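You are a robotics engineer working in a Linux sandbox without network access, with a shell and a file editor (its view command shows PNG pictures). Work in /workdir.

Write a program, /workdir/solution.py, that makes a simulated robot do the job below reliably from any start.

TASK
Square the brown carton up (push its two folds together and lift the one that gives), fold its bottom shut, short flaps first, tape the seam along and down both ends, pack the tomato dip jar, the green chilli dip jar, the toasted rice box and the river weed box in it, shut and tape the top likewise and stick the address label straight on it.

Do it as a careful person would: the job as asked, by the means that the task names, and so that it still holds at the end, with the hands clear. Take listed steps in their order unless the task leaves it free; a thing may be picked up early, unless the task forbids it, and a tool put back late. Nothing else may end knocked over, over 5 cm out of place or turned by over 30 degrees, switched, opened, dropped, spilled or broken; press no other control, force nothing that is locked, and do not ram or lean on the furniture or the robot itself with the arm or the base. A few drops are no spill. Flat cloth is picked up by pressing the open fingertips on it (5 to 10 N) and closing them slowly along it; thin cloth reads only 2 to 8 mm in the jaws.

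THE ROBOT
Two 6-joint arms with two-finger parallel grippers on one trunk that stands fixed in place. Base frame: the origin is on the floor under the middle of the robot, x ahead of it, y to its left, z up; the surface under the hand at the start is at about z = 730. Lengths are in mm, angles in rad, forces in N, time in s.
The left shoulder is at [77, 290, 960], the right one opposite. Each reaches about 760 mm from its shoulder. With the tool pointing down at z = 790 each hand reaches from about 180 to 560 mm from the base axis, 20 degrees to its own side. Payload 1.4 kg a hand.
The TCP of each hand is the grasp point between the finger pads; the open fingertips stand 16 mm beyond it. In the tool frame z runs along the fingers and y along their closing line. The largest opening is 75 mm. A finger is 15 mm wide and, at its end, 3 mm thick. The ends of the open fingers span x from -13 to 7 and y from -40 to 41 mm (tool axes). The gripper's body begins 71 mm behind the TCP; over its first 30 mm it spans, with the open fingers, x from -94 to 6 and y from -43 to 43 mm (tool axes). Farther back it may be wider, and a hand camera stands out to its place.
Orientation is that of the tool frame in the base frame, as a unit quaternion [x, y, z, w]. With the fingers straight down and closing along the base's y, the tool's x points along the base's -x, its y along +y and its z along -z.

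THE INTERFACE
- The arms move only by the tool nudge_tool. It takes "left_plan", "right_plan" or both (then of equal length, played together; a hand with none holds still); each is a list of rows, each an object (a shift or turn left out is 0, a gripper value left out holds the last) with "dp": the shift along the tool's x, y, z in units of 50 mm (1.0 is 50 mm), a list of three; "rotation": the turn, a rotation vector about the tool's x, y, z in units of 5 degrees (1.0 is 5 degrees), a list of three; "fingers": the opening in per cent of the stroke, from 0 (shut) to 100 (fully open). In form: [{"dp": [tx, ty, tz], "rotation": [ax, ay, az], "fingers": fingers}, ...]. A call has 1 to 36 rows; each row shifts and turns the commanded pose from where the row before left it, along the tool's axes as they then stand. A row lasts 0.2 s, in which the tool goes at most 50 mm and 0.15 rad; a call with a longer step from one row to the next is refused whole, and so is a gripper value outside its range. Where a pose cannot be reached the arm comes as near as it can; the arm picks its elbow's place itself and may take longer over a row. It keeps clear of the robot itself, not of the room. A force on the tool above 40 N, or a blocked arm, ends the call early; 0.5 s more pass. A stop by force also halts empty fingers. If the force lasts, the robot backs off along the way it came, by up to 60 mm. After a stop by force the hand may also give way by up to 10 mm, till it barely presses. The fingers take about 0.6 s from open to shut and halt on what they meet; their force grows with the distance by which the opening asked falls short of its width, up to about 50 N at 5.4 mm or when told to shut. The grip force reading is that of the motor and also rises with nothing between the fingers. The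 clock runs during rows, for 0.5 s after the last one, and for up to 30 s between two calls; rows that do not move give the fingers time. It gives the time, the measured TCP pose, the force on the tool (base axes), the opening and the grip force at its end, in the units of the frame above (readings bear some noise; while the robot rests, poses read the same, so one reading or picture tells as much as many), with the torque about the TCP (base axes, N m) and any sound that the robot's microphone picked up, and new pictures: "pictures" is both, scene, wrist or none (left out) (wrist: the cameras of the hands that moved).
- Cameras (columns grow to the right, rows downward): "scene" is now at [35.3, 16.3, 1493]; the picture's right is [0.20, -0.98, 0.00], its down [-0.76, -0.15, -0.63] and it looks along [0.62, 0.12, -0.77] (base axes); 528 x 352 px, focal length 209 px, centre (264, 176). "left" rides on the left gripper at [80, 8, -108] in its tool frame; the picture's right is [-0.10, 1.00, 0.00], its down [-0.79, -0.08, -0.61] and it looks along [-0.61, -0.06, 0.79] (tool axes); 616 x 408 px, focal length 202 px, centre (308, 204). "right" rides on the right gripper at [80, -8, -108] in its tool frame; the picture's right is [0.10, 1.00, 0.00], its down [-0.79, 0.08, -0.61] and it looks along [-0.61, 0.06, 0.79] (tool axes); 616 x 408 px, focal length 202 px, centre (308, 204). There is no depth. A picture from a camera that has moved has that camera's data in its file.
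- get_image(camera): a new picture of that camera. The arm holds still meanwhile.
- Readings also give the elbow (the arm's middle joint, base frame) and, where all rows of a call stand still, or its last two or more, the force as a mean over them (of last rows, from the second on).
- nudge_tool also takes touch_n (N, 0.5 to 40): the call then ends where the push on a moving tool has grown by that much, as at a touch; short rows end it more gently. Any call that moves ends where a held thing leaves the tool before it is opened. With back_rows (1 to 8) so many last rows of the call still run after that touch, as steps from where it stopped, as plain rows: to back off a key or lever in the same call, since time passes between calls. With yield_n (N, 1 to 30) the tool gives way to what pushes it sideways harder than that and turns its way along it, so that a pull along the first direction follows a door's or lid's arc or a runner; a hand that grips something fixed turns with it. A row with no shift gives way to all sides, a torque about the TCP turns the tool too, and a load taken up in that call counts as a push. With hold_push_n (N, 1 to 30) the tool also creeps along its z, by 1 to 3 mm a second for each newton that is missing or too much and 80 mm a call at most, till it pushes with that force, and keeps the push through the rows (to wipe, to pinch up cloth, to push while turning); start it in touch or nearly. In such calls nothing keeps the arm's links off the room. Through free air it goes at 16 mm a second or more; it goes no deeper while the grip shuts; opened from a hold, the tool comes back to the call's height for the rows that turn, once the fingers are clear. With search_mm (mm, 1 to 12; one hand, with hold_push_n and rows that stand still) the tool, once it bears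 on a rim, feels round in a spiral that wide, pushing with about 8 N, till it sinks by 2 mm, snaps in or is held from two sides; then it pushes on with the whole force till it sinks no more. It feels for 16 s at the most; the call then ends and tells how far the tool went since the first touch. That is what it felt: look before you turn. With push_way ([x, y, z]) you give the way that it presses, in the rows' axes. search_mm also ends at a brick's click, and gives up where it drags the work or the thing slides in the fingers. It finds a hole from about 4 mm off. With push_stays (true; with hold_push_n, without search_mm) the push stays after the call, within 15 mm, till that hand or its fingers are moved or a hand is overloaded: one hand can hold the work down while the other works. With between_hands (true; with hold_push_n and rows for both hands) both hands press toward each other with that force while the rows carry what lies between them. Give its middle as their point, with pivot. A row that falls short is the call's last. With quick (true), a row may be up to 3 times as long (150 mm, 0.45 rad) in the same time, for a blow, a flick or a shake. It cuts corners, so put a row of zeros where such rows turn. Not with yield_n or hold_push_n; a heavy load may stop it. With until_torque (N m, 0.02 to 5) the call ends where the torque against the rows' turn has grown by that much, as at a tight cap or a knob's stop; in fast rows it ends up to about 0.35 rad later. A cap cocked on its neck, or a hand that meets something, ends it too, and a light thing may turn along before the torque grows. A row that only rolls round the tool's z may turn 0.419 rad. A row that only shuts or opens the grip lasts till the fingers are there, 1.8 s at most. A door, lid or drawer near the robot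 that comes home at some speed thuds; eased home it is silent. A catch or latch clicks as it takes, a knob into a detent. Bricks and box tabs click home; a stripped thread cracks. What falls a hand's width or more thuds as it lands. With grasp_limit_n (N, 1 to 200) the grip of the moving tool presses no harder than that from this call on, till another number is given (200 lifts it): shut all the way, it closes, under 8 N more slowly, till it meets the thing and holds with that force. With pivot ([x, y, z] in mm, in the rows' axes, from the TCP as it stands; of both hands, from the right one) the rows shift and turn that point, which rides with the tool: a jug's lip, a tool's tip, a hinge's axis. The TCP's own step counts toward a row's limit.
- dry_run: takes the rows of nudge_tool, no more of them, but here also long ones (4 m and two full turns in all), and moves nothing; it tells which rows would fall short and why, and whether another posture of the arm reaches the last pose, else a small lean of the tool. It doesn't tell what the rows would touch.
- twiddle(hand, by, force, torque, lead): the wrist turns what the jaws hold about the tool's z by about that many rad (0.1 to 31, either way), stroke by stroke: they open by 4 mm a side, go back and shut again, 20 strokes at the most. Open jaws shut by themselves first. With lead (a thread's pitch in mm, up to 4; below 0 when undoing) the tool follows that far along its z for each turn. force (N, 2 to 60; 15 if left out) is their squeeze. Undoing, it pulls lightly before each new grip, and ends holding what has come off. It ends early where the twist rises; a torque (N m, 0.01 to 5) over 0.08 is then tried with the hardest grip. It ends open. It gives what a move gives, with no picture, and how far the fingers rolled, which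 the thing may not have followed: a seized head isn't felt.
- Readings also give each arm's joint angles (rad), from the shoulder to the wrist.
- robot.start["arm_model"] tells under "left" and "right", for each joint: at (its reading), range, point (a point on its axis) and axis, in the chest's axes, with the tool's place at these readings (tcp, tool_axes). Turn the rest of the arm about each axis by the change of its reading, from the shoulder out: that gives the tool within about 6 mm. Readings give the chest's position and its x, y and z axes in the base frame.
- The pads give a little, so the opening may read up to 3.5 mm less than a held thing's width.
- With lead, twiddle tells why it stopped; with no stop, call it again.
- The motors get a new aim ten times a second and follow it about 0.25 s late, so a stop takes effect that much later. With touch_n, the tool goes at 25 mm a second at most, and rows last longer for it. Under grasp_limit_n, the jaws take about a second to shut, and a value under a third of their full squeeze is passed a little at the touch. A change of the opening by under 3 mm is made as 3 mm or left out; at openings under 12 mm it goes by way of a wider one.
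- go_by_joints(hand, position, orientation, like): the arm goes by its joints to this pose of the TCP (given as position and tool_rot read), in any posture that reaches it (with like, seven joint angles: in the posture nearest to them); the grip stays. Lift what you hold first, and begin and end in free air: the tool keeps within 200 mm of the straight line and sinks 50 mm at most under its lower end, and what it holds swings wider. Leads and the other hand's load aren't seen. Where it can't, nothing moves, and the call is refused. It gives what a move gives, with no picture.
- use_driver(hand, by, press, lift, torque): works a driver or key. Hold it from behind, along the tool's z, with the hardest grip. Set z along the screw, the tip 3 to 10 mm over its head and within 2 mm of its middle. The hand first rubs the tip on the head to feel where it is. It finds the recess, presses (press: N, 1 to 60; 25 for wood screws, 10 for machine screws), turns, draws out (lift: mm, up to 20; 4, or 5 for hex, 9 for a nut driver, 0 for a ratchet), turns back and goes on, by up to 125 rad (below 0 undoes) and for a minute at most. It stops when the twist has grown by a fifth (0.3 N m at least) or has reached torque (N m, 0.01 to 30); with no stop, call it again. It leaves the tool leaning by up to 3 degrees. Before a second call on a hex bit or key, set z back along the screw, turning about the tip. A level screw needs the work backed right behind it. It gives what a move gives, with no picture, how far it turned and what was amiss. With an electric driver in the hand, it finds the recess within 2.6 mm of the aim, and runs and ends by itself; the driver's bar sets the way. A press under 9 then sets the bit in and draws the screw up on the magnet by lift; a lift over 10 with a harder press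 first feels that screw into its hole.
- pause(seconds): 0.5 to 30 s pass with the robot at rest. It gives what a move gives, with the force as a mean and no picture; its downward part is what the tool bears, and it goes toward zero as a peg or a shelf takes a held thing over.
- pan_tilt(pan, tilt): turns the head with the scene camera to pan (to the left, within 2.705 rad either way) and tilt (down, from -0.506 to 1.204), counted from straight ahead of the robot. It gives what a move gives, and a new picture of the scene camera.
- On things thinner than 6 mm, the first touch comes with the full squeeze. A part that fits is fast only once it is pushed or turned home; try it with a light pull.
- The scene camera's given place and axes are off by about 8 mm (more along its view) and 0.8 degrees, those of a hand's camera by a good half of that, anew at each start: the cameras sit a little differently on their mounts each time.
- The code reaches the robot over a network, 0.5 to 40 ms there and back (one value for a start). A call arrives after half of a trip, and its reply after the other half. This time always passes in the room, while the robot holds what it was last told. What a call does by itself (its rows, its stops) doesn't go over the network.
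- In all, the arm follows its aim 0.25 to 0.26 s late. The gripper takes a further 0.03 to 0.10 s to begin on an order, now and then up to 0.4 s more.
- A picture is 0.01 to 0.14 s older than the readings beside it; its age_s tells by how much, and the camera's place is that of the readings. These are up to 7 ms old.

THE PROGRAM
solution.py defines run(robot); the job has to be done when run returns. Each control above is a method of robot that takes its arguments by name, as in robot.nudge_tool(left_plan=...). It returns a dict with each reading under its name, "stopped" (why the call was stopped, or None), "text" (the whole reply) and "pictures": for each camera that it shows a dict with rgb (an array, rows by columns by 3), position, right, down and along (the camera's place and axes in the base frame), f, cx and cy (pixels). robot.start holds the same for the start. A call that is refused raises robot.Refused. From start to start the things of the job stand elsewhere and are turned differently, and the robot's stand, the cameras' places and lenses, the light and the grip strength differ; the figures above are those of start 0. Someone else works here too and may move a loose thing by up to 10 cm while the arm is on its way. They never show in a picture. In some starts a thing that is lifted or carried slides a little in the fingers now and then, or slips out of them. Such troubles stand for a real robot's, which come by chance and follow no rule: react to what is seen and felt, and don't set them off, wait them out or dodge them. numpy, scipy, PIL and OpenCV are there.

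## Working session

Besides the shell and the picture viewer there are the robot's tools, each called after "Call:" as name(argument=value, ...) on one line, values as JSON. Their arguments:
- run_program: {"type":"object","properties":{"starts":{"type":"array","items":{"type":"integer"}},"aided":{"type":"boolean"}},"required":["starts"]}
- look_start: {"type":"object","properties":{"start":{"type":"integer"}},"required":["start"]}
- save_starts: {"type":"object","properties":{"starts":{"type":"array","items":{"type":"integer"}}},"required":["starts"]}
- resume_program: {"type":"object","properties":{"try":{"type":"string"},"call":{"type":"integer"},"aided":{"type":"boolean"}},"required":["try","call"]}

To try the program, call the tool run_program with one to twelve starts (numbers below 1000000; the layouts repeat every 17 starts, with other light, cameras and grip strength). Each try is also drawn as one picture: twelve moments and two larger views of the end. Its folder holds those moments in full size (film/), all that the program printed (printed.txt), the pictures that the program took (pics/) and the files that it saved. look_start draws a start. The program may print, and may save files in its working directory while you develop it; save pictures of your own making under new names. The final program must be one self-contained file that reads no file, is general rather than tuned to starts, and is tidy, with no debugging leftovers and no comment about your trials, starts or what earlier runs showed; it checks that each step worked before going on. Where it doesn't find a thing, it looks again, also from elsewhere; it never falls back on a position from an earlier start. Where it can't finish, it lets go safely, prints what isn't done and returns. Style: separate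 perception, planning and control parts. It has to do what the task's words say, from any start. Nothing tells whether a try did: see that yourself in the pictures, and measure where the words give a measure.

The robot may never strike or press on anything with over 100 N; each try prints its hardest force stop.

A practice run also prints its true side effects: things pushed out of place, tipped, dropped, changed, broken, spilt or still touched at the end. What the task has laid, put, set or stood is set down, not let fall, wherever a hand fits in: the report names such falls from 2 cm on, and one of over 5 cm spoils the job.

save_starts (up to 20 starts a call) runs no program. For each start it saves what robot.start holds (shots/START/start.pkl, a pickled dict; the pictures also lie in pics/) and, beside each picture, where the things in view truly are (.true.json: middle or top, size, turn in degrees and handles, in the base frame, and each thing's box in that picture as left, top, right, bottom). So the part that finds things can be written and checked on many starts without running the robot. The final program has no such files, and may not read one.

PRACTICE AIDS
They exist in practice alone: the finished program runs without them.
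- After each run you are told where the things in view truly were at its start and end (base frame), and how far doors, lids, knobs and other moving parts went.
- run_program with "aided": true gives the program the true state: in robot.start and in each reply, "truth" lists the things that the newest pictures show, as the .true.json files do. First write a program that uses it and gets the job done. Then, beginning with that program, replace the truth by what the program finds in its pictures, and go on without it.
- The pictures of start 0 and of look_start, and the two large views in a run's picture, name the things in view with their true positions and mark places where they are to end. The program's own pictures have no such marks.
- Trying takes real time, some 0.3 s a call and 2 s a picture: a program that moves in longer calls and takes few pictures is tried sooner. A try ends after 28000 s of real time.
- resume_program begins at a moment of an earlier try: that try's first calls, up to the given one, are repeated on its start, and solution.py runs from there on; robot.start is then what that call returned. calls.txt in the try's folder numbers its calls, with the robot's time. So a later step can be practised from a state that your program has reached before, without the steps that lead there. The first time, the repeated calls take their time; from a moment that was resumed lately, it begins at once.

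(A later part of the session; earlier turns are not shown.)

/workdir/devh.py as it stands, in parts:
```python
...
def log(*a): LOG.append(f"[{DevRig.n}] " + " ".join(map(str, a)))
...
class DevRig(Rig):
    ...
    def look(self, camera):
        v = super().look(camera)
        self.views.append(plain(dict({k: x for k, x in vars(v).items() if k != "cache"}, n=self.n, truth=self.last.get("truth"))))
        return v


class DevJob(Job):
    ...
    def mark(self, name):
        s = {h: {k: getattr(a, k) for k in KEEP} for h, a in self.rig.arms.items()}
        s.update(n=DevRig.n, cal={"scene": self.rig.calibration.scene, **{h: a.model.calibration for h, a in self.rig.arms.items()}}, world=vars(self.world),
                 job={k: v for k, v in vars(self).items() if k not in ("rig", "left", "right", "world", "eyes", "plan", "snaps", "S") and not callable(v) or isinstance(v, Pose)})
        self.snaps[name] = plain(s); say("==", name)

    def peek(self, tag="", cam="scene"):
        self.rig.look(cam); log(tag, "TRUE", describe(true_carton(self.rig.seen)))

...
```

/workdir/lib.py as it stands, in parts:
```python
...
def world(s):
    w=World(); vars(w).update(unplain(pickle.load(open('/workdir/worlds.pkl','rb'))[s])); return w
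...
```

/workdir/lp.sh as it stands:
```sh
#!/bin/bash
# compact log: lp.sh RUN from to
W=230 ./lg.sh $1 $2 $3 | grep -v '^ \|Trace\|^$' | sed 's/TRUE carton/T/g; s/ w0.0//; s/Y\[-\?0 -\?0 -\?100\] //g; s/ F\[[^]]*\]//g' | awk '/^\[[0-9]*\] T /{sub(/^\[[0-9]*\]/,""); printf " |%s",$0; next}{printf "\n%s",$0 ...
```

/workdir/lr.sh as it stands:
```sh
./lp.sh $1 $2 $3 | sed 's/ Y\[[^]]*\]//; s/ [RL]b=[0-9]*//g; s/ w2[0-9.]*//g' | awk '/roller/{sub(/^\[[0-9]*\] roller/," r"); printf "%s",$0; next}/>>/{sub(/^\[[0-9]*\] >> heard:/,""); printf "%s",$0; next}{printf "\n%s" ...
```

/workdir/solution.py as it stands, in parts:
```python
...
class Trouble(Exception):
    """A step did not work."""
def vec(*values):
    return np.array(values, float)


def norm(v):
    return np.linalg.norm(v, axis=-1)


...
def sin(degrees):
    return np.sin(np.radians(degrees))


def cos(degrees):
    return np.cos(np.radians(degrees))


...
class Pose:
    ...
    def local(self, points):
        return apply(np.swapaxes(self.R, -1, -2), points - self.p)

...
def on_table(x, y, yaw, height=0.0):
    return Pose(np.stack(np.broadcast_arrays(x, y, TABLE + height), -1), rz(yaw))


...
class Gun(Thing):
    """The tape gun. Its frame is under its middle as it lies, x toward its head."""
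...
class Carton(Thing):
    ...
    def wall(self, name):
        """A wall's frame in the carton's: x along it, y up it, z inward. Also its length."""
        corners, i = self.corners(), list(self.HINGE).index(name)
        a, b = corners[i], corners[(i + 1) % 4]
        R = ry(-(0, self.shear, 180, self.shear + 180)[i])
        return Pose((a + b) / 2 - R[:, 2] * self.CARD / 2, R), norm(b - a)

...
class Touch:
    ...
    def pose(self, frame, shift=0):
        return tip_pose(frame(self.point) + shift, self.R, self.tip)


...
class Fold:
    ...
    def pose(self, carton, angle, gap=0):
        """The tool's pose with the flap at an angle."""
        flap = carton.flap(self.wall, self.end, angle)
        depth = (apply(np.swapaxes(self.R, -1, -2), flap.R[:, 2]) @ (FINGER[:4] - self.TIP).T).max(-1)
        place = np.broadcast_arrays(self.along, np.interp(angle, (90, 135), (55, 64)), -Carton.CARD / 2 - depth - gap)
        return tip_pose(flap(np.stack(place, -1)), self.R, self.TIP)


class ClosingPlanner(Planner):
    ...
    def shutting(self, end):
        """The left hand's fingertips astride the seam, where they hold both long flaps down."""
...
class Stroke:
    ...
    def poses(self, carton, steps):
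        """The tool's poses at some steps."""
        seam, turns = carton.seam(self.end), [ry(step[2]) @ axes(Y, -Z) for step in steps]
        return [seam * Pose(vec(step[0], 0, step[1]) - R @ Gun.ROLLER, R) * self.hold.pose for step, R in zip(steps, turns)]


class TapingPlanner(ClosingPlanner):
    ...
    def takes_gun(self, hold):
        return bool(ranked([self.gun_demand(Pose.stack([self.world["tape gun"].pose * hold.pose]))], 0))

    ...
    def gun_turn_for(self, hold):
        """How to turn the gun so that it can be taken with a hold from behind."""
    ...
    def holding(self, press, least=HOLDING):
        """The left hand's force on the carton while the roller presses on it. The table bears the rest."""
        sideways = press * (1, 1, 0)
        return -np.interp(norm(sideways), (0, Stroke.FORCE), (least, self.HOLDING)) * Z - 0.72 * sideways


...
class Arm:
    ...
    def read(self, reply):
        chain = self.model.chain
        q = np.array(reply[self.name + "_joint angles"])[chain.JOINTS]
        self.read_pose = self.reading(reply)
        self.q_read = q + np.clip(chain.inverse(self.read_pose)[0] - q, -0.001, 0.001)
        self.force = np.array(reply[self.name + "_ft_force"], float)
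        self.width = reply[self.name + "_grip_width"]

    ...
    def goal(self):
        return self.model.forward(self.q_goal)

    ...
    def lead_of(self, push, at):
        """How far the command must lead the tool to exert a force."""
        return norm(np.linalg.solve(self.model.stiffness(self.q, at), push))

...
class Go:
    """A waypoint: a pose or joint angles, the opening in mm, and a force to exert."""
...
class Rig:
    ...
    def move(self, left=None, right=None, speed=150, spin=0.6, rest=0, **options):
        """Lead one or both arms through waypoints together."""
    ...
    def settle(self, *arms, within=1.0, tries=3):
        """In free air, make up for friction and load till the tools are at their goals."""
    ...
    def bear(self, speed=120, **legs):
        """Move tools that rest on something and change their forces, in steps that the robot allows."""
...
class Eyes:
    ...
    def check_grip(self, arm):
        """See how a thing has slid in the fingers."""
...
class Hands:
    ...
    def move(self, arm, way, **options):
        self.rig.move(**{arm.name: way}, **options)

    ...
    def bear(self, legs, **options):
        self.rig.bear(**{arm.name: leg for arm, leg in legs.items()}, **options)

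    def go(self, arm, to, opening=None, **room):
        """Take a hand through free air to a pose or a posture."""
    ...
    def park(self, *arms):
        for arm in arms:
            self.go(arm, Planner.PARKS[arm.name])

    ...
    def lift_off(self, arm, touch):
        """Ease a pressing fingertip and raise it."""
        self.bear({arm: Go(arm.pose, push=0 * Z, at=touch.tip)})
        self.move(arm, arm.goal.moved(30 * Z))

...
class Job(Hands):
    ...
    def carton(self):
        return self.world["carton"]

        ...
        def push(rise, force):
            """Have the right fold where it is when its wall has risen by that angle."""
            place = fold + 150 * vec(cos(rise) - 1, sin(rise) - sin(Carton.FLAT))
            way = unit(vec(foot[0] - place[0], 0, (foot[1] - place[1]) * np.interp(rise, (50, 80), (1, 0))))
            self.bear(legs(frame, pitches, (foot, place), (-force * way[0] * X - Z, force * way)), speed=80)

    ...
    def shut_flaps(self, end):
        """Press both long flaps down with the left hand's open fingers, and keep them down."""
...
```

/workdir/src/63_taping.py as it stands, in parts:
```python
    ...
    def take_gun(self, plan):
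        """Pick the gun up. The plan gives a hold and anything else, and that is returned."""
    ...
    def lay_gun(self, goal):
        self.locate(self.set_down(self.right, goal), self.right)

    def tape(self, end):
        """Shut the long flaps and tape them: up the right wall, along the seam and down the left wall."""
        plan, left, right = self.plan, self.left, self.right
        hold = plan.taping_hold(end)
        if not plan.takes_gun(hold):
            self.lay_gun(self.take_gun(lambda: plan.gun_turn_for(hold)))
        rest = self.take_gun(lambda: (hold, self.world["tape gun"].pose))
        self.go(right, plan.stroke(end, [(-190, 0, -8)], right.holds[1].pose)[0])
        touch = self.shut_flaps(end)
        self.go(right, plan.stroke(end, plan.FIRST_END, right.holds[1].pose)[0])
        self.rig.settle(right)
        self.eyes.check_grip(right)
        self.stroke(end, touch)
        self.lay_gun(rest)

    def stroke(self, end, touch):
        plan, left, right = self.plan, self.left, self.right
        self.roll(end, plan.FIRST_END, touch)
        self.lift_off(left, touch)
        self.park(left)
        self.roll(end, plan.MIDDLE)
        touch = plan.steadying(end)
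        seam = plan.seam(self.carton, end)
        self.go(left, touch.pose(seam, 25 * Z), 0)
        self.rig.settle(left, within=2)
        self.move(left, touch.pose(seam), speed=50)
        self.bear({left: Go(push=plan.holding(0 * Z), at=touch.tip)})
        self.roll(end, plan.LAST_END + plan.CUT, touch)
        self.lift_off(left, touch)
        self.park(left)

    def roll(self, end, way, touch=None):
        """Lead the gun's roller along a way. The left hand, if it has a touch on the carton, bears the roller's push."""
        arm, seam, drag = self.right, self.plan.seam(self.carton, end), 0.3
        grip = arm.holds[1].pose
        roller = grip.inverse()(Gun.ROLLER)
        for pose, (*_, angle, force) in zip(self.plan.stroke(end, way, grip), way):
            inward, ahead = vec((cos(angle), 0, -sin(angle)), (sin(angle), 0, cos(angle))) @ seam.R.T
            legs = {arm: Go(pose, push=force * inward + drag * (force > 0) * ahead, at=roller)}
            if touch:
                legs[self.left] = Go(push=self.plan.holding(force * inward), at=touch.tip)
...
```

```bash
cd /workdir && cat src/35_plans.py; sed -n 60,199p src/30_planning.py
```

```text
class Touch:
    """A fingertip on a point of a thing. The point is in the thing's frame, the tool's R in the room's."""

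    def __init__(self, point, R, tip):
        self.point, self.R, self.tip = point, R, tip

    def pose(self, frame, shift=0):
        return tip_pose(frame(self.point) + shift, self.R, self.tip)


class Hold:
    """A grip on a thing: the tool's pose in the thing's frame, and the opening and the length of the way in."""

    def __init__(self, arm, pose, opening, way_in):
        self.arm, self.pose, self.opening, self.way_in = arm, pose, opening, way_in

    def hover(self, frame):
        return (frame * self.pose).backed(self.way_in)

    def settled(self, part):
        """The grip after the thing has turned some part of the way to lie flush between the pads."""
        closing = self.pose.R[:, 1]
        turn = cross(closing, unit(closing * (1, 1, 0)))
        return Pose(self.pose.p, exp_rot(part * turn) @ self.pose.R)


def aims(arm, point, pitches, swings=range(-45, 46, 15), rolls=range(-120, 121, 20)):
    """Orientations of a tool near a point, counted from the plane that the arm works in."""
    pitch, swing, roll = grid(pitches, swings, rolls)
    return down(heading(point - arm.model.chain.base), pitch) @ rx(swing) @ rz(roll)


def slipperiness(R, way):
    """A cost for pushing along a way with the fingers' smooth back edge."""
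    return 4 * np.maximum(0, -0.05 - apply(np.swapaxes(R, -1, -2), way)[..., 0])


def slide(start, goal, part, haste=1.0):
    """Poses part of the way along the table from a start to goals. Haste lets the shift outrun the turn."""
    turn = wrap(heading(goal.R[..., 0]) - heading(start.R[:, 0]))
    return Pose(start.p + (goal.p - start.p) * np.minimum(1, part * haste)[..., None], rz(part * turn) @ start.R)


class Planner:
    """Chooses places for things, and ways for the hands that are within reach and free."""
    FAR_ROOM = block((545, 900), (-700, -10), (TABLE, TABLE + 200))
    PARKS = {"left": Pose((230, 430, 1000), down(20, 20)), "right": Pose((130, -560, 1000), down(-70, 20))}

    def __init__(self, world, left, right):
        self.world, self.left, self.right = world, left, right

    def other(self, arm):
        return self.left if arm is self.right else self.right

    def space(self, arm, opening=None, put=(), touch=(), skip=(), other="as it is", **options):
        """An arm's room, with some things put elsewhere, some to be touched and some left out."""
        things = {**self.world.things, **{thing.name: thing for thing in put}}
        left_out = [*skip, *[thing.name for thing in touch]]
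        return Space(arm.model, arm.opening if opening is None else opening,
                     [solid for name, thing in things.items() if name not in left_out for solid in thing.solids()],
                     [solid for thing in touch for solid in thing.solids()],
                     self.other(arm).balls() if isinstance(other, str) else other, arm.held, **options)

    def lookouts(self, arm, point, count, distances, room):
        """Postures from which a hand's camera sees a point, as unlike each other as can be."""
        random, n = np.random.default_rng(0), 1500 + 400 * count
        eye = point + unit(np.column_stack([random.uniform(-1.3, 0.4, n), random.uniform(-1.3, 1.3, n), np.ones(n)])
                           ) * random.uniform(*distances, (n, 1))
        R = axes(point - eye, vec(1, 0.01, 0.02)) @ rz(random.uniform(0, 360, n)) @ rx(-random.uniform(10, 28, n))
        demand = Demand(self.space(arm), [Pose(eye, R) * arm.model.mount().inverse()], room, 0.15)
        q = demand.q[demand.suppleness >= 1, 0][demand.roominess(demand.suppleness >= 1) >= 1]
        if not len(q):
            raise Trouble("no place to look from was found")
        weights = vec(1.5, 1.5, 1.5, 1, 1, 0.6)
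        picks = [np.argmin(norm((q - (arm.q_goal if count == 1 else q.mean(0))) * weights))]
        while len(picks) < count:
            picks.append(np.argmax(norm((q[:, None] - q[picks]) * weights).min(1)))
        return list(q[picks])

    def press(self, arm, point, frames, space):
        """A shut fingertip that presses down on a point of a thing, in each of the thing's frames."""
        R = aims(arm, frames[0](point), range(0, 81, 10))
        touch = Touch(point, R, foremost(R, -Z))
        poses = [touch.pose(frames[0], 30 * Z)] + [touch.pose(frame) for frame in frames]
        cost = 0.8 * (1 + R[:, 2, 2]) + slipperiness(R, -Z)
        return [(Touch(point, R[row], touch.tip[row]), score) for row, score in ranked([Demand(space, poses, 10)], cost)]

    # ---------------------------------------------------------------- places for the carton

    def work_place(self):
        """Where the carton stands for the work: x runs along it to the right, y away from the robot."""
        x, y, yaw = grid(range(400, 580, 10), range(-260, -80, 10), (-46, -52, -58))
        places = on_table(x, y, yaw)[:, None]
        foot = places(np.column_stack(grid((-108, 0, 108), (-78, 78), (20,))))
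        sweep = places(np.column_stack(grid((-128, 0, 128), (-90, 40, 160), (20,))))
        fixed = self.world.solids("table", "carton", *[good.name for good in GOODS])
        cost = np.hypot(x - 480, y + 160) + np.abs(yaw + 52) * 2
        cost += 4 * np.maximum(0, 15 - self.world.table.inset(foot).min(1))
        cost += 2 * np.maximum(0, 25 - distance(fixed, sweep).min(1))
        return places[np.argmin(cost), 0]

    def work_room(self, place):
        """The room that goods have to leave free for the standing carton, and for taking up the gun."""
        return [block((-128, 128), (-100, 170), (0, 200)).placed(place),
                block((-230, 130), (-150, 130), (0, 200)).placed(self.world["tape gun"].pose)]

    @staticmethod
    def flat_frame(carton_pose):
        """The frame on the table under the flat carton's middle."""
        return carton_pose.moved(75 * carton_pose.R[..., 0] + (TABLE - carton_pose.p[..., 2:]) * Z)

    FOLD_HEIGHTS = {-1: 3.0, 1: 9.0}
    FOLD_WAYS = {-1: ((-192, 30), (-192, 3), (-180, 3), (-205, 25), (-280, 100)),
                 1: ((192, 30), (192, 9), (135, 110), (10, 150), (10, 60))}

    @staticmethod
    def fold_tool(frame, side, pitch, x, z, height=None):
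        """A waypoint with a fingertip's corner before the left (-1) or the right (1) fold.

        The hand leans, and is so far open that the corner is at that height while the other finger is on the table."""
        R = rx(pitch) @ rz(-6 * side) @ axes(vec(-side * sin(24), 0, -cos(24)), -Y)
        opening = np.max((height or Planner.FOLD_HEIGHTS[side]) / np.abs(R[..., 2, 1])) - 6
        opening *= opening > 3
        corner = vec(6.5, side * (opening / 2 + 3), 16)
        return Go(frame * tip_pose(vec(x, -10, z), R, corner), opening, at=corner)

    def squaring_room(self):
        """The room that the carton and the hands need while it is squared, in the flat frame."""
        legs = [self.fold_tool(Pose(), side, pitch, *place)
                for side, way in self.FOLD_WAYS.items() for place in way for pitch in (0, 8)]
        balls = np.vstack([Cloud(hand_balls(leg.opening) + (0, 0, 0, 10)).placed(leg.to).balls for leg in legs])
        return [block((-188, 188), (-131, 131), (0, 200)), block((-250, 0), (-131, 131), (60, 200)),
                Cloud(balls[balls[:, 2] - balls[:, 3] < 80])]

    @staticmethod
    def swept_room(start, goal, haste):
        """The room that the flat carton sweeps on its way."""
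        return [block((-188, 188), (-131, 131), (0, 200)).placed(slide(start, goal, np.array(part), haste))
                for part in np.linspace(0.1, 1, 10)]

    def fold_demands(self, frames, pitches, skip):
        return [Demand(self.space(arm, 8 + 8 * side, touch=[World.TOP], skip=skip, other=None, free_balls=FINGER_BALLS),
                       [self.fold_tool(frames, side, pitch, *place).to for place in self.FOLD_WAYS[side]], 10, 0.15)
                for arm, side, pitch in zip((self.left, self.right), (-1, 1), pitches)]

    @staticmethod
    def flap_room(frame):
        """How much farther from the robot the carton lies than a hand needs to get at its near flaps."""
        return frame.p[..., 0] - 402 - 1.5 * (heading(frame.R[..., 0]) + 90)

    def fold_pitches(self, frame):
        """How far each hand pitches forward to square the carton where it lies, or None if it cannot."""
        pitch_left, pitch_right = grid((0, 8, 16), (0, 8, 16))
        demands = self.fold_demands(frame, (pitch_left, pitch_right), ["carton"])
        if self.flap_room(frame) > 0 and self.world.table.inset(frame(vec((-200, -30, 0), (200, -30, 0)))).min() > 0:
            for row, score in ranked(demands, (pitch_left + pitch_right) / 100):
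                if score > 0.25:
                    return pitch_left[row], pitch_right[row]
        return None

    def squaring_place(self):
        """The flat frame at which to square the carton, and the haste of the way there."""
        carton, goods = self.world["carton"], self.world.goods()
        start = self.flat_frame(carton.pose)
        x, y, yaw, haste, pitch = grid(range(380, 541, 15), range(-280, -59, 15), range(-111, -68, 7), (1, 3), (0, 8))
        goals = on_table(x, y, yaw)
        outline = start.local(carton.pose(carton.outline()))
        fixed = self.world.solids("table", "carton", *[good.name for good in goods])
        rooms = self.squaring_room()
        room, gaps = np.full(len(x), 50.0), [good.gap(rooms, goals.inverse() * good.pose) for good in goods]
        for part in np.linspace(0.125, 1, 8):
            frames = slide(start, goals, part, haste)
            room = np.minimum(room, distance(fixed, frames[:, None](outline)).min(1) - min(15, 100 * part - 15))
            gaps = [np.minimum(gap, good.gap(rooms[:1], frames.inverse() * good.pose)) for gap, good in zip(gaps, goods)]
        inset = self.world.table.inset(goals[:, None](vec((-200, -50, 0), (200, -50, 0)))).min(1)
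        length, angle = start.gap(goals)
        cost = length / 600 + angle / 4 + pitch / 60 + np.abs(yaw + 90) / 200 + haste / 100
        cost += np.maximum(0, -room) / 10 + np.maximum(0, 20 - inset) / 25
        cost += sum(0.3 * (gap < 0) + np.clip(8 - gap, 0, 8) / 80 for gap in gaps)
        demands = self.fold_demands(goals, (pitch, 0 * pitch), ["carton", *[good.name for good in goods]])
        for demand in demands:
            demand.room = 18
        row = choose("square the carton", demands, np.where(self.flap_room(goals) > 6, cost, np.inf))
        return goals[row], haste[row]

    def carton_drag(self, start, goal):
        """A fingertip of each hand on the flat carton, to drag it from one flat frame to another."""
        frames = [slide(start, goal, np.array(part)) for part in (0, 0.5, 1)]
        carton, best = self.world["carton"], []
        points = np.column_stack(grid(range(-140, 141, 35), (-80, -40, 0, 40, 80), (8,)))
        places = np.array([frame(points) for frame in frames])
        points, places = (array[..., self.world.table.inset(places).min(0) > 20, :] for array in (points, places))
        first, second = (index.astype(int) for index in grid(range(len(points)), range(len(points))))
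        reach = [norm((places - arm.model.chain.base)[..., :2]).max(0) for arm in (self.left, self.right)]
        cost = np.abs(norm(points[first] - points[second]) - 190) + 0.5 * norm(points[first] + points[second])
        cost += 0.5 * np.maximum(0, reach[0][first] - 480) + 0.5 * np.maximum(0, reach[1][second] - 480)
        cost += np.maximum(0, 140 - (places[:, first, 1] - places[:, second, 1]).min(0))
        for i in np.argsort(cost)[:6]:
            room = {"touch": [World.TOP], "skip": [carton.name], "free_balls": FINGER_BALLS}
            for right, merit in self.press(self.right, points[second[i]], frames, self.space(self.right, 0, other=None, **room)):
                balls = self.right.balls([right.pose(frame) for frame in frames[:1] + frames], 0)
                for left, score in self.press(self.left, points[first[i]], frames, self.space(self.left, 0, other=balls, **room)):
                    best.append((min(merit, score) - cost[i] / 300, {self.left: left, self.right: right}))
        return best_of(best, "drag the carton")[0]

    # ---------------------------------------------------------------- holding the carton by a flap

    @staticmethod
    def flap_grips(along, slant, flip, depth=53.0):
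        """Tool poses in a flap's frame, with the fingers astride it and pointing at its hinge but for a slant."""
        return Pose(np.stack(np.broadcast_arrays(along, depth, 0.0), -1), rz(slant) @ axes(-Y, X) @ rz(flip))

    @staticmethod
    def upending(carton, goal, part):
        """The carton on its way from lying to standing, with its lowest edge just clear of the table."""
        pose = carton.pose.towards(goal, part)
        ends = [carton.HALF[1] if carton.flaps["front", end] > 45 else 123.5 for end in Carton.ENDS]
        lowest = pose(np.column_stack(grid((-108, 108), (-ends[0], ends[1]), (-78, 78))))[:, 2].min()
        return pose.moved((TABLE + min(25, 100 * part) - lowest) * Z)

    def stopovers(self, place):
        """The work place, and then other free places for the standing carton, the nearest first."""
        x, y, yaw = grid(range(-80, 41, 40), range(-60, 61, 40), (0, 25, 50))
        places = Pose(place.p + np.column_stack([x, y, 0 * x]), rz(yaw) @ place.R)
        foot = places[:, None](np.column_stack(grid((-108, -54, 0, 54, 108), (-78, 0, 78), (20,))))
        room = np.minimum(distance(self.world.solids("table", "carton"), foot) - 10, self.world.table.inset(foot) - 5).min(1)
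        order = np.argsort(np.hypot(x, y) + 2 * yaw)
        return [place] + [places[i] for i in order if room[i] > 0]

    def upend(self, end, place):
        """How a hand takes the lying carton by its upper long flap to stand it with that end up.

        Returns the wall, the hold in the flap's frame, the flap's bend at the start, and the goal."""
        carton, options = self.world["carton"], []
        wall = max(("front", "back"), key=lambda name: carton.flap(name, end, 0).p[2])
        along, slant, flip, bend = grid(range(-45, 46, 15), range(-70, 71, 10), (0, 180), (-12, -20, -28, -35))
        bend, grips = np.minimum(bend, carton.flaps[wall, end]), self.flap_grips(along, slant, flip)
        entry = Pose((carton.flap(wall, end) * grips).p, (carton.flap(wall, end, bend) * grips).R)
        for arm in (self.left, self.right):
            demand = Demand(self.space(arm, 70, other=None), [entry.backed(back) for back in (55, 25, 0)], 8, 0.15)
            found = ranked([demand], -bend / 150 + np.abs(along) / 300 + np.abs(slant) / 500, 120)
            rows, merit = np.array([row for row, _ in found], int), np.array([score for _, score in found])
            for k, stop in enumerate(self.stopovers(place)[:24] * bool(found)):
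                goal = carton.standing(stop, end)
                way = [carton.at(self.upending(carton, goal, part)).flap(wall, end, bend[rows] * max(0, 1 - 3 * part))
                       * grips[rows] for part in (0, 0.17, 0.33, 0.67, 1)]
                final = carton.at(goal).flap(wall, end, 0) * grips[rows]
                demand = Demand(self.space(arm, 26, skip=[carton.name], other=None), way + [final, final.backed(60)], 12, 0.15)
                options += [(score - 0.3 * (k > 0) - k / 200, Hold(arm, grips[rows[i]], 70, 55), bend[rows[i]], goal)
                            for i, score in ranked([demand], -merit)]
        return (wall, *best_of(options, "stand the carton up"))

    def shift(self, end, goal):
        """The wall and the hold by which to carry the standing carton by an upper flap to a goal."""
        carton, options = self.world["carton"], []
        along, slant, flip = grid((-30, 0, 30), range(-70, 71, 10), (0, 180))
        grips = self.flap_grips(along, slant, flip)
        for wall in Carton.HINGE:
            way = [carton.at(carton.pose.towards(goal, part)).flap(wall, end) * grips for part in (0, 0.5, 1)]
            for arm in (self.left, self.right) * bool(abs(carton.flaps[wall, end]) < 25):
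                demands = [Demand(self.space(arm, 40, other=None), [way[0].backed(55), way[0]], 8),
                           Demand(self.space(arm, 40, skip=[carton.name], other=None),
                                  [pose.moved(20 * Z) for pose in way] + [way[-1].backed(55)])]
                options += [(score - 0.1 * (wall in ("left", "right")), wall, Hold(arm, grips[row], 40, 55))
                            for row, score in ranked(demands, np.abs(along) / 200 + np.abs(slant) / 500)]
        return best_of(options, "carry the carton")

    # ---------------------------------------------------------------- the goods

    @staticmethod
    def good_grips(good):
        """Tool poses in a good's frame, and what each costs."""
        height = 2 * good.shape[0].half[2]
        if isinstance(good, Jar):
            yaw, pitch, along, lean = grid(range(0, 360, 15), (-30, -20, -10, 0, 15, 30, 45, 55, 62), (0,), (0,))
        else:
            yaw, pitch, along, lean = grid((90, 270), (-30, -20, -10, 0, 15, 30, 40, 48, 55), (-24, -12, 0, 12, 24),
                                           (-24, -12, 0, 12, 24))
        place = np.stack([0 * yaw, along, height - 4 + 0 * yaw], -1)
        return Pose(place, ry(lean) @ down(yaw, pitch)), np.abs(pitch) / 150 + np.abs(along) / 120 + np.abs(lean) / 30

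    def picks(self, good, arm, count):
        """The best few holds of a hand on a good, each with its score."""
        grips, cost = self.good_grips(good)
        poses, found = good.pose * grips, []
        for opening, penalty in ((75, 0), (2 * good.shape[0].half[0] + 14, 0.1)):
            space = self.space(arm, opening, touch=[World.TOP], skip=[good.name], other=None)
            demand = Demand(space, [poses.backed(70), poses.backed(35), poses, poses.moved(30 * Z)], 10, 0.2)
            lowest = poses.p[:, 2] + 16 * poses.R[:, 2, 2] - opening / 2 * np.abs(poses.R[:, 2, 1]) - TABLE
            found += [(Hold(arm, grips[row], opening, 70), score)
                      for row, score in ranked([demand], np.where(lowest > 3, cost + penalty, np.inf), count)]
        return sorted(found, key=lambda pair: -pair[1])[:count]

    def free_spots(self, good, rooms, better_not):
        """Poses on the table for a good, clear of all else and of some rooms, and what each costs."""
        table = self.world.table
        x, y, turn = grid(np.arange(34 - table.half[0], 120, 15), np.arange(table.half[1] - 34, -table.half[1], -15),
                          range(-90, 91, 30))
        spots = Pose(table.pose(np.column_stack([x, y, 0 * x])), rz(turn) @ good.pose.R)
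        gap = np.minimum(good.gap(self.world.solids("table", good.name), spots) - 8, good.gap(rooms, spots) - 4)
        keep = (gap > 0) & (table.inset(spots[:, None](good.shape[0].vertices())).min(1) > 8)
        spots, gap = spots[keep], gap[keep]
        cost = norm(spots.p - good.pose.p) / 800 + np.maximum(0, 15 - gap) / 60 + np.abs(turn[keep]) / 900
        return spots, cost + 0.8 * (good.gap(better_not, spots) < 4)

    def move_away(self, good, rooms, better_not=()):
        """A hold on a good and a pose for it outside some rooms, or None if no hand can take it there."""
        spots, costs = self.free_spots(good, rooms, better_not)
        best = []
        for arm in (self.left, self.right):
            for hold, merit in self.picks(good, arm, 5):
                poses = spots * hold.settled(0.5)
                space = self.space(arm, min(hold.opening, 64), touch=[World.TOP], skip=[good.name], other=None)
                demand = Demand(space, [poses.moved(30 * Z), poses, poses.backed(60)], 12, 0.3)
                best += [(score + merit, hold, spots[row]) for row, score in ranked([demand], costs)]
        return max(best, key=lambda option: option[0])[1:] if best else None

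    def pull(self, packet):
        """A hand, its fingertip on a box that is too far away to be gripped, and the pose to drag the box to."""
        dx, dy = grid(range(-120, 121, 20), range(-120, 121, 20))
        shifts, solids, options = np.column_stack([dx, dy, 0 * dx]), self.world.solids("table", packet.name), []
        gap = np.min([packet.gap(solids, packet.pose.moved(part * shifts)) - 12 * part for part in (0.25, 0.5, 0.75, 1)], 0)
        shifts = shifts[(gap > min(0, packet.gap(solids)) - 3) & (np.hypot(dx, dy) > 30)
                        & (self.world.table.inset(packet.pose.p + shifts) > 50)]
        for arm in (self.left, self.right):
            reach = norm((packet.pose.p + shifts - arm.model.chain.base)[:, :2])
            for i in np.argsort(reach)[:4]:
                point = packet.pose.local(packet.pose.p - 6 * unit(shifts[i])) + 2 * packet.shape[0].half[2] * Z
                goal, space = packet.pose.moved(shifts[i]), self.space(arm, 0, touch=[packet], other=None)
                options += [(score - reach[i] / 100, arm, touch, goal)
                            for touch, score in self.press(arm, point, [packet.pose, goal], space)]
        return best_of(options, f"reach the {packet.name}")
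class Space:
    """The room as one arm finds it.

    The whole arm keeps off the solids, and off the balls of the other arm. The first
    few balls of the fingers, and what the hand holds, may touch what is near."""
    BODY = [Solid(Pose((-20, 0, 868)), (390, 1000, 56)), Solid(Pose((0, 0, 1200)), (80, 80, 620), True)]

    def __init__(self, model, opening, solids, near=(), other=None, held=None, free_balls=TIP_BALLS):
        self.model, self.opening, self.other, self.held = model, opening, other, held
        self.solids, self.near, self.free_balls = [*self.BODY, *solids], list(near), free_balls

    def balls(self, q):
        return body_balls(self.model, q, self.opening, self.held)

    def clearance(self, q):
        centres, radii = self.balls(q)
        least = distance_to(self.solids, centres, radii)
        if self.near:
            rest = np.r_[self.free_balls:len(hand_balls(0)), -len(ARM_RADII):0]
            least = np.minimum(least, distance_to(self.near, centres[..., rest, :], radii[rest]))
        if self.other is not None:
            least = np.minimum(least, distance_between((centres, radii), self.other) - 10)
        return least

    def passable(self, a, b, floor):
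        count = 2 + int(np.abs((b - a) * vec(500, 500, 400, 260, 200, 110)).sum() / 22)
        q = np.linspace(a, b, count)
        return (self.clearance(q) >= floor(q)).all()

    def route(self, start, goal):
        """Joint waypoints from start to goal through free air, with room to spare if there is any."""
        try:
            return self.route_with(18.0, start, goal)
        except Trouble:
            return self.route_with(6.0, start, goal)

    def route_with(self, margin, start, goal):
        ends = np.array([start, goal])
        places, slack = self.model.forward(ends), np.minimum(self.clearance(ends), margin) - 1.5

        def floor(q):
            length, angle = places.gap(self.model.forward(q)[:, None])
            return np.minimum(margin, (slack + 0.1 * (length + 100 * angle)).min(1))

        if self.passable(start, goal, floor):
            return [goal]
        outs, ins = self.escapes(start, floor), self.escapes(goal, floor)
        ways = sorted(([start, a, b, goal] for a in outs for b in ins), key=lambda way: norm(np.diff(way, axis=0)).sum())
        for way in ways:
            if self.passable(way[1], way[2], floor):
                return self.shortened(way, floor)
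        way = self.grow_trees(*[max(side, key=lambda q: self.clearance(q)) for side in (outs, ins)], floor)
        return self.shortened([start, *way, goal], floor)

    def escapes(self, q, floor):
        """A posture itself, and those that are freely reached from it by backing and rising."""
        pose = self.model.forward(q)
        back, up = vec((0, 60, 40, 0, 60, 0), (70, 0, 70, 140, 140, 220))
        joints, margin = self.model.inverse(pose.backed(back[:, None]).moved(up[:, None] * Z))
        return [q] + [other for other in joints[margin > 0.03] if self.passable(q, other, floor)]

    def grow_trees(self, start, goal, floor):
        trees, random = [([start], [None]), ([goal], [None])], np.random.default_rng(0)
        low = np.maximum(np.minimum(start, goal) - 0.9, self.model.chain.low + 0.1)
        high = np.minimum(np.maximum(start, goal) + 0.9, self.model.chain.high - 0.1)

        def extend(tree, target, step):
            nodes, parents = tree
            i = int(np.argmin(norm(np.array(nodes) - target)))
            q = nodes[i] + (target - nodes[i]) * min(1, step / (norm(target - nodes[i]) + 1e-9))
            if not self.passable(nodes[i], q, floor):
                return False
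            nodes.append(q)
            parents.append(i)
            return True

        def branch(tree):
            i, way = len(tree[0]) - 1, []
            while i is not None:
                way.append(tree[0][i])
                i = tree[1][i]
            return way

        for n in range(600):
            one, other = trees[n % 2], trees[1 - n % 2]
            target = random.uniform(low, high)
            if n % 4 < 2:
                target = np.clip(random.normal(one[0][random.integers(len(one[0]))], 0.25), low, high)
            if extend(one, target, 0.4) and extend(other, one[0][-1], 9):
                return branch(trees[0])[::-1] + branch(trees[1])[1:]
        raise Trouble("no free way for the arm was found")

    def shortened(self, way, floor):
        short, i = [], 0
        while i < len(way) - 1:
            i = next(j for j in range(len(way) - 1, i, -1) if j == i + 1 or self.passable(way[i], way[j], floor))
            short.append(way[i])
        return short


class Demand:
    """Rows of tool poses that an arm has to reach, with so much room (mm) and so much play (rad)."""

    def __init__(self, space, poses, room=15.0, play=0.25):
        self.space, self.room = space, room
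        self.q, margin = space.model.inverse(Pose.stack(poses, 1))
        self.suppleness = np.minimum(margin.min(1) / play, 1)
        self.suppleness[np.abs(np.diff(self.q, axis=1)).max((1, 2), initial=0) > 2.0] = -1

    def roominess(self, rows):
        return self.space.clearance(self.q[rows]).min(1) / self.room


def ranked(demands, cost, count=1):
    """The best few rows that meet all demands, each with its score: 1 at best, less its cost."""
    merit = np.min([demand.suppleness for demand in demands], 0)
    cost = np.broadcast_to(cost, merit.shape)
    order = np.nonzero((merit > 0) & np.isfinite(cost))[0]
    order, best = order[np.argsort((cost - merit)[order], kind="stable")], []
    for first in range(0, len(order), 60):
        rows = order[first:first + 60]
        if len(best) == count and (merit - cost)[rows[0]] <= best[-1][1]:
            break
        for demand in demands:
            if len(rows):
                merit[rows] = np.minimum(merit[rows], demand.roominess(rows))
                rows = rows[merit[rows] > 0]
        best = sorted(best + list(zip(rows, (merit - cost)[rows])), key=lambda pair: -pair[1])[:count]
    return best


def best_of(options, what):
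    """The rest of the option whose first item, its score, is the highest."""
    if not options:
        raise Trouble(f"no way was found to {what}")
    return max(options, key=lambda option: option[0])[1:]


def choose(what, demands, cost):
    return best_of([(score, row) for row, score in ranked(demands, cost)], what)[0]
```

```bash
cd /workdir && python - <<'E'
s=open('src/63_taping.py').read()
a=s.index('    def tape(self, end):')
s=s[:a]+'''    def tape(self, end):
        """Shut the long flaps and tape them: up the right wall, along the seam and down the left wall."""
        plan, right = self.plan, self.right
        stroke = plan.stroke(end)
        if not plan.takes_gun(stroke.hold):
            self.lay_gun(self.take_gun(lambda: plan.gun_turn_for(stroke.hold)))
        rest = self.take_gun(lambda: (stroke.hold, self.world["tape gun"].pose))
        stroke.hold = right.holds[1]
        self.go(right, stroke.poses(self.carton, [(-190, 0, -8)])[0])
        touch = self.shut_flaps(end)
        self.go(right, stroke.poses(self.carton, stroke.first)[0])
        self.rig.settle(right)
        self.eyes.check_grip(right)
        self.lead_gun(stroke, touch)
        self.lay_gun(rest)

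    def lead_gun(self, stroke, shutting):
        """The left hand holds the flaps shut till the tape does, and then the carton while its left wall is taped."""
        plan, left = self.plan, self.left
        steadying, seam = plan.steadying(stroke), self.carton.seam(stroke.end)
        self.roll(stroke, stroke.first, shutting, plan.HOLDING)
        self.lift_off(left, shutting)
        self.park(left)
        self.roll(stroke, stroke.middle)
        self.go(left, steadying.pose(seam, 25 * Z), 0)
        self.rig.settle(left, within=2)
        self.move(left, [steadying.pose(seam), Go(push=-plan.LIGHT * Z, at=steadying.tip)], speed=50)
        self.roll(stroke, stroke.last, steadying, plan.LIGHT)
        self.lift_off(left, steadying)
        self.park(left)
        self.roll(stroke, stroke.cut)

    def roll(self, stroke, steps, touch=None, least=0):
        """Lead the gun's roller through some steps. The left hand, if it has a touch on the carton, bears the roller's push."""
        arm, seam, drag = self.right, self.carton.seam(stroke.end), 0.3
        roller = stroke.hold.pose.local(Gun.ROLLER)
        for pose, (*_, angle, force) in zip(stroke.poses(self.carton, steps), steps):
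            inward, ahead = vec((cos(angle), 0, -sin(angle)), (sin(angle), 0, cos(angle))) @ seam.R.T
            legs = {arm: Go(pose, push=force * inward + drag * (force > 0) * ahead, at=roller)}
            if touch:
                legs[self.left] = Go(push=self.plan.holding(force * inward, least), at=touch.tip)
            self.bear(legs, speed=45)
            lag = arm.goal(roller) - arm.pose(roller)
            drag = np.clip(drag + 0.6 * (lag @ ahead) / arm.lead_of(ahead, roller), 0, 2)
            if norm(lag) > 28:
                raise Trouble("the roller left its way")
'''
open('src/63_taping.py','w').write(s)
E
cat > x.py <<'E'
RESUME=('093_start*','ready')
def main(j):
    L,R=j.left,j.right; P=j.plan; end='bottom'
    s=P.stroke(end); s.hold=R.holds[1]
    sh=P.shutting(end)
    seam=j.carton.seam(end); bear=j.bear
    def spy(legs,**k):
        bear(legs,**k)
        if R in legs:
            ro=R.holds[1].pose.local(Gun.ROLLER); log('roller',seam.local(R.pose(ro)).round(0),'goal',seam.local(R.goal(ro)).round(0))
    j.bear=spy
    roll=j.roll
    def r2(st,steps,*a):
        roll(st,steps,*a); j.peek('after'); 
        if steps is s.middle: j.mark('middle')
    j.roll=r2
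    j.lead_gun(s,sh); j.mark('taped')
    j.lay_gun(on_table(564,-458,40)); j.park(R); j.peek('end'); j.rig.look('left'); j.rig.look('right'); j.mark('laid')
E
cat src/*.py devh.py x.py > solution.py; python -c "import ast;ast.parse(open('solution.py').read())"
```

```text
(no output)
```

Call:
resume_program(try="093_start5", call=380, aided=true)

```text
start 5: the program ran to its end; ended at 540 s after 83 calls; force stops 0; side effects: none; picture: runs/097_start5/film.png
truly, at the start (base frame, mm): brown carton middle [442.0, -131.0, 732.0], turned -83.0 degrees; tomato dip jar middle [474.0, 133.0, 763.0], turned -75.0 degrees; brown carton inside top [400.0, -136.0, 808.0], turned -83.0 degrees; green chilli dip jar middle [381.0, 132.0, 763.0], turned -157.0 degrees; toasted rice box middle [627.0, 25.0, 750.0], turned 73.0 degrees; river weed box middle [582.0, 121.0, 747.0], turned -123.0 degrees; address label middle [736.0, 132.0, 805.0], turned -97.0 degrees; brown carton left bottom flap middle [356.0, -112.0, 738.0], turned to 0.0 degrees (shut 90.0, open 0.0); brown carton front bottom flap middle [356.0, -142.0, 732.0], turned to 0.0 degrees (shut 90.0, open 0.0); brown carton left wall middle [438.0, -101.0, 738.0], turned to 2.0 degrees (shut 90.0, open 0.0); brown carton back bottom flap middle [376.0, -291.0, 741.0], turned to 0.0 degrees (shut 90.0, open 0.0); black die middle [516.0, 440.0, 742.0], turned -90.0 degrees; brass die middle [516.0, 360.0, 742.0], turned -90.0 degrees; brown carton back wall middle [461.0, -280.0, 741.0], turned to 178.0 degrees (shut 90.0, open 0.0); brown carton left top flap middle [520.0, -91.0, 738.0], turned to 0.0 degrees (shut 90.0, open 0.0); brown carton front top flap middle [528.0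, -120.0, 732.0], turned to 0.0 degrees (shut 90.0, open 0.0)
truly, at the end (base frame, mm): brown carton middle [451.0, -210.0, 854.0], turned -52.0 degrees; tomato dip jar middle [464.0, 170.0, 763.0], turned -75.0 degrees; brown carton inside top [512.0, -162.0, 896.0], turned -52.0 degrees; green chilli dip jar middle [381.0, 132.0, 763.0], turned -157.0 degrees; toasted rice box middle [627.0, 25.0, 750.0], turned 73.0 degrees; river weed box middle [582.0, 121.0, 747.0], turned -123.0 degrees; address label middle [736.0, 132.0, 805.0], turned -97.0 degrees; black die middle [516.0, 440.0, 742.0], turned -90.0 degrees; brass die middle [516.0, 360.0, 742.0], turned -90.0 degrees; copper die middle [516.0, 280.0, 742.0], turned -90.0 degrees
truly, parts that move: brown carton left bottom flap turns from 90 (shut) to 0 (open) degrees: 0 at the start, 0 to 90 on the way, 90 at the end; brown carton front bottom flap turns from 90 (shut) to 0 (open) degrees: 0 at the start, 0 to 90.3 on the way, 90.2 at the end; brown carton left wall turns from 90 (shut) to 0 (open) degrees: 2 at the start, 2 to 89.9 on the way, 89.9 at the end; brown carton back bottom flap turns from 90 (shut) to 0 (open) degrees: 0 at the start, 0 to 90.3 on the way, 90.3 at the end; brown carton back wall turns from 90 (shut) to 0 (open) degrees: 178 at the start, 90.1 to 178 on the way, 90.1 at the end; brown carton left top flap turns from 90 (shut) to 0 (open) degrees: 0 at the start, 0 to 0 on the way, 0 at the end; brown carton front top flap turns from 90 (shut) to 0 (open) degrees: 0 at the start, 0 to 1.2 on the way, 1.1 at the end
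[422] == middle
[449] == taped
[463] == laid
calls 463
```

```bash
cd /workdir && ./lr.sh 097 380 463; ls runs/097_start5/film
```

```text
[380] plan stroke 0.1s Stroke(Hold(right <[-90 -16 27] x[99 -0 14] z[14 -0 -99]> 55) 82.0)
[380] plan shutting 0.0s Touch([55 0 0] z[44 -56 -71] x[-44 56 -71])
[380] plan steadying 0.3s Touch([50 -10 0] z[-13 -88 -45] x[23 42 -88])
[381] L [473 -116 912] lag[-3 2 -5] p[0 0 -10] R [642 -306 1033] lag[-0 0 -2] r [-146 -3 -59] goal [-145 0 -60]
[382] L [473 -116 912] lag[-3 2 -5] p[0 0 -10] R [627 -287 1029] lag[-0 -0 2] r [-121 -0 -62] goal [-121 -0 -60]
[383] L [473 -117 911] lag[-2 2 -4] p[0 -0 -10] R [627 -287 1030] lag[-1 -0 1] p[-0 0 0]
[384] L [473 -117 911] lag[-2 3 -4] p[0 -1 -10] R [627 -287 1031] lag[-1 -0 -0] p[-1 1 0]
[385] L [474 -116 912] lag[-4 2 -6] p[1 -1 -10] R [629 -287 1032] lag[-2 -0 -1] p[-1 1 0]
[386] L [473 -117 911] lag[-2 2 -4] p[1 -1 -10] R [628 -287 1031] lag[-2 0 0] p[-1 2 0]
[387] L [472 -118 912] lag[-2 3 -5] p[1 -2 -10] R [628 -287 1031] lag[-2 0 -0] p[-2 2 0]
[388] L [472 -117 911] lag[-2 3 -4] p[1 -2 -10] R [628 -288 1032] lag[-2 1 -1] p[-2 3 0]
[389] L [471 -116 910] lag[-1 2 -3] p[2 -2 -10] R [629 -288 1032] lag[-2 1 -1] p[-2 3 0]
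[390] L [472 -116 910] lag[-1 2 -3] p[2 -2 -10] R [629 -288 1033] lag[-3 1 -2] p[-3 3 0]
[391] L [470 -117 910] lag[-0 2 -3] p[2 -3 -10] R [629 -288 1034] lag[-2 1 -3] p[-3 4 0]
[392] L [470 -117 909] lag[0 2 -3] p[2 -3 -10] R [629 -289 1034] lag[-3 2 -3] p[-3 4 0] r [-128 -3 -59] goal [-121 0 -60] rip
[393] L [471 -116 910] lag[-0 2 -3] p[2 -3 -10] R [628 -290 1052] lag[-2 3 3] p[-3 4 0] r [-128 -1 -41] goal [-121 0 -36] rip
[394] L [471 -116 910] lag[-0 2 -3] p[2 -3 -10] R [627 -290 1081] lag[-1 3 -3] p[-3 4 1] r [-128 -1 -12] goal [-121 0 -13]
[395] L [471 -117 911] lag[-1 2 -4] p[2 -2 -10] R [626 -289 1083] lag[1 2 -5] p[-3 3 1]
[396] L [472 -117 911] lag[-1 2 -4] p[1 -2 -10] R [627 -288 1081] lag[-0 1 -3] p[-2 3 0]
[397] L [472 -117 911] lag[-2 2 -5] p[1 -1 -10] R [626 -287 1081] lag[0 0 -3] p[-1 2 0]
[398] L [473 -117 912] lag[-3 2 -5] p[0 -1 -10] R [624 -286 1083] lag[2 -1 -5] p[-1 1 0]
[399] L [474 -117 912] lag[-4 2 -5] p[0 0 -10] R [625 -287 1082] lag[1 -0 -3] r [-121 0 -10] goal [-121 0 -13]
[400] L [474 -117 912] lag[-4 2 -6] p[0 0 -10] R [627 -288 1120] lag[0 -1 -4] r [-125 -2 27] goal [-123 0 24]
[401] L [474 -117 912] lag[-4 2 -6] p[0 0 -10] R [612 -268 1114] lag[-0 -0 1] r [-97 1 23] goal [-97 0 24] rip
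[402] L [474 -117 912] lag[-4 2 -6] p[0 0 -10] R [613 -268 1107] lag[-1 -0 -4] r [-100 -2 15] goal [-97 -0 12]
[403] L [474 -117 912] lag[-4 2 -6] p[0 -0 -10] R [613 -269 1107] lag[-1 0 -4] p[-0 0 -3]
[404] L [474 -117 912] lag[-4 2 -6] p[0 -0 -10] R [613 -269 1107] lag[-2 0 -4] p[-0 0 -6] r [-102 -3 14] goal [-97 0 12] rip
[405] L [474 -117 912] lag[-4 2 -6] p[0 -0 -10] R [585 -232 1112] lag[-5 3 -5] p[-0 0 -6] r [-71 -6 16] goal [-60 -0 12] rip
[406] L [474 -117 912] lag[-4 2 -6] p[0 -0 -10] R [550 -188 1114] lag[-3 1 -4] p[-0 1 -6] r [-27 -5 15] goal [-20 -0 12]
[407] after T [507 -155 854] yaw -52 sh 90 Fb=90 Bb=90
[408] L [473 -117 910] lag[-2 1 -2] p[0 -0 -7]
[409] L [471 -115 907] lag[1 -0 2] p[0 -0 -5]
[410] L [470 -114 906] lag[3 -2 5] p[0 -0 -2]
[411] L [472 -116 909] lag[2 -1 3]
[412] L [475 -117 943] lag[-1 1 -1]
[413] L [235 435 988] lag[-0 -3 -3] rip, rip
[415] R [486 -109 1114] lag[-2 2 -3] p[-0 0 -6] r [16 -3 15] goal [20 0 12] rip, rip
[416] R [422 -29 1094] lag[0 1 -3] p[-0 0 -6] r [58 -1 15] goal [58 0 12] rip
[417] R [365 40 1056] lag[1 3 -4] p[-0 0 -6] r [94 2 15] goal [95 0 12]
[418] R [365 40 1056] lag[0 4 -4] p[-0 0 -3]
[419] R [364 40 1055] lag[0 4 -5] r [93 3 17] goal [95 0 13]
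[420] R [330 83 1022] lag[0 5 -4] r [122 4 18] goal [124 0 15]
[421] R [320 97 954] lag[0 5 -5] r [121 4 -11] goal [124 0 -14]
[422] after T [507 -155 854] yaw -52 sh 90 Fb=90 Bb=90
[422] == middle
[423] L [477 -112 933] lag[2 0 0]
[424] L [479 -113 933] lag[0 1 -0]
[425] L [481 -110 907] lag[-1 -2 1] p[-0 -0 -2]
[426] L [481 -110 907] lag[-1 -2 1] p[0 0 -2] R [321 95 954] lag[1 3 -5] r [119 5 -11] goal [120 0 -14]
[427] L [481 -109 908] lag[-1 -3 0] p[-0 0 -3] R [322 94 956] lag[0 5 -6] p[0 -1 -0]
[428] L [480 -110 908] lag[-0 -2 0] p[-1 1 -4] R [322 93 953] lag[-0 6 -4] p[1 -1 -0]
[429] L [477 -110 909] lag[3 -2 -1] p[-1 1 -5] R [322 93 952] lag[-0 6 -3] p[1 -2 -0]
[430] L [476 -110 910] lag[4 -2 -2] p[-1 2 -6] R [322 94 951] lag[-0 5 -1] p[2 -2 -0] rip
[431] L [475 -111 911] lag[5 -1 -3] p[-2 2 -7] R [322 93 953] lag[-0 5 -4] p[2 -3 -0]
[432] L [471 -109 912] lag[8 -3 -3] p[-2 3 -8] R [322 94 952] lag[0 5 -3] p[3 -4 -0]
[433] L [468 -107 912] lag[12 -5 -4] p[-2 3 -10] R [322 94 951] lag[0 5 -1] p[3 -4 -1] r [117 6 -13] goal [121 -0 -14] rip
[434] L [467 -108 913] lag[13 -4 -5] p[-2 3 -10] R [326 85 938] lag[-2 10 0] p[3 -4 -1] r [110 12 -33] goal [121 0 -38]
[435] L [467 -108 913] lag[13 -4 -5] p[-2 3 -10] R [328 81 927] lag[0 10 0] p[3 -4 -1] r [111 14 -56] goal [121 0 -62]
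[436] L [468 -111 911] lag[11 -1 -3] p[-2 2 -8] R [328 81 925] lag[-0 10 2] p[3 -3 -1]
[437] L [470 -109 909] lag[10 -3 -1] p[-1 2 -6] R [329 80 926] lag[-1 11 1] p[2 -2 -1]
[438] L [475 -110 908] lag[5 -2 -0] p[-1 1 -4] R [329 80 927] lag[-1 11 0] p[1 -1 -0]
[439] L [478 -110 908] lag[1 -2 0] p[0 0 -2] R [328 85 929] lag[0 6 -2] r [116 7 -58] goal [121 -0 -62]
[440] after T [512 -162 854] yaw -52 sh 90 Fb=90 Bb=90
[441] L [479 -110 909] lag[-0 0 -1]
[442] L [479 -108 931] lag[-0 -1 7]
[443] L [238 435 987] lag[-3 -3 -2]
[445] R [363 42 1000] lag[1 4 -1] r [119 2 -60] goal [122 -0 -62]
[446] R [384 18 1019] lag[-0 3 -1] r [119 1 -61] goal [123 0 -62]
[447] R [403 -4 1033] lag[-0 0 -2] r [123 -3 -60] goal [125 -0 -62]
[448] R [362 43 1034] lag[1 4 -2] r [158 2 -49] goal [160 0 -50]
[449] after T [512 -162 854] yaw -52 sh 90 Fb=90 Bb=90
[449] == taped snap
[450] R [536 -509 882] lag[0 1 -4]
[451] R [535 -507 779] lag[-3 2 -6]
[453] R [532 -507 775] lag[0 2 -2]
[454] R [532 -505 773] lag[0 -0 1]
[455] R [533 -505 742] lag[-0 -1 -2]
[456] R [533 -505 744] lag[-1 0 -0]
[457] R [533 -505 744] lag[-1 -0 -0] w54.8
[458] R [512 -521 803] lag[1 -1 6] w54.8
[459] find ['right'] tape g [565 -458 730] yaw 40 | moved [1 -0 0] | TRUE [([572.0, -454.0, 759.0], 40.0, 0)]
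[460] R [133 -567 988] lag[-1 2 -3] w54.8
[461] end TRUE None
[463] == laid
00_433s.png
01_433s.png
02_456s.png
03_456s.png
04_460s.png
05_485s.png
06_485s.png
07_505s.png
08_519s.png
09_519s.png
10_540s.png
11_540s.png
```

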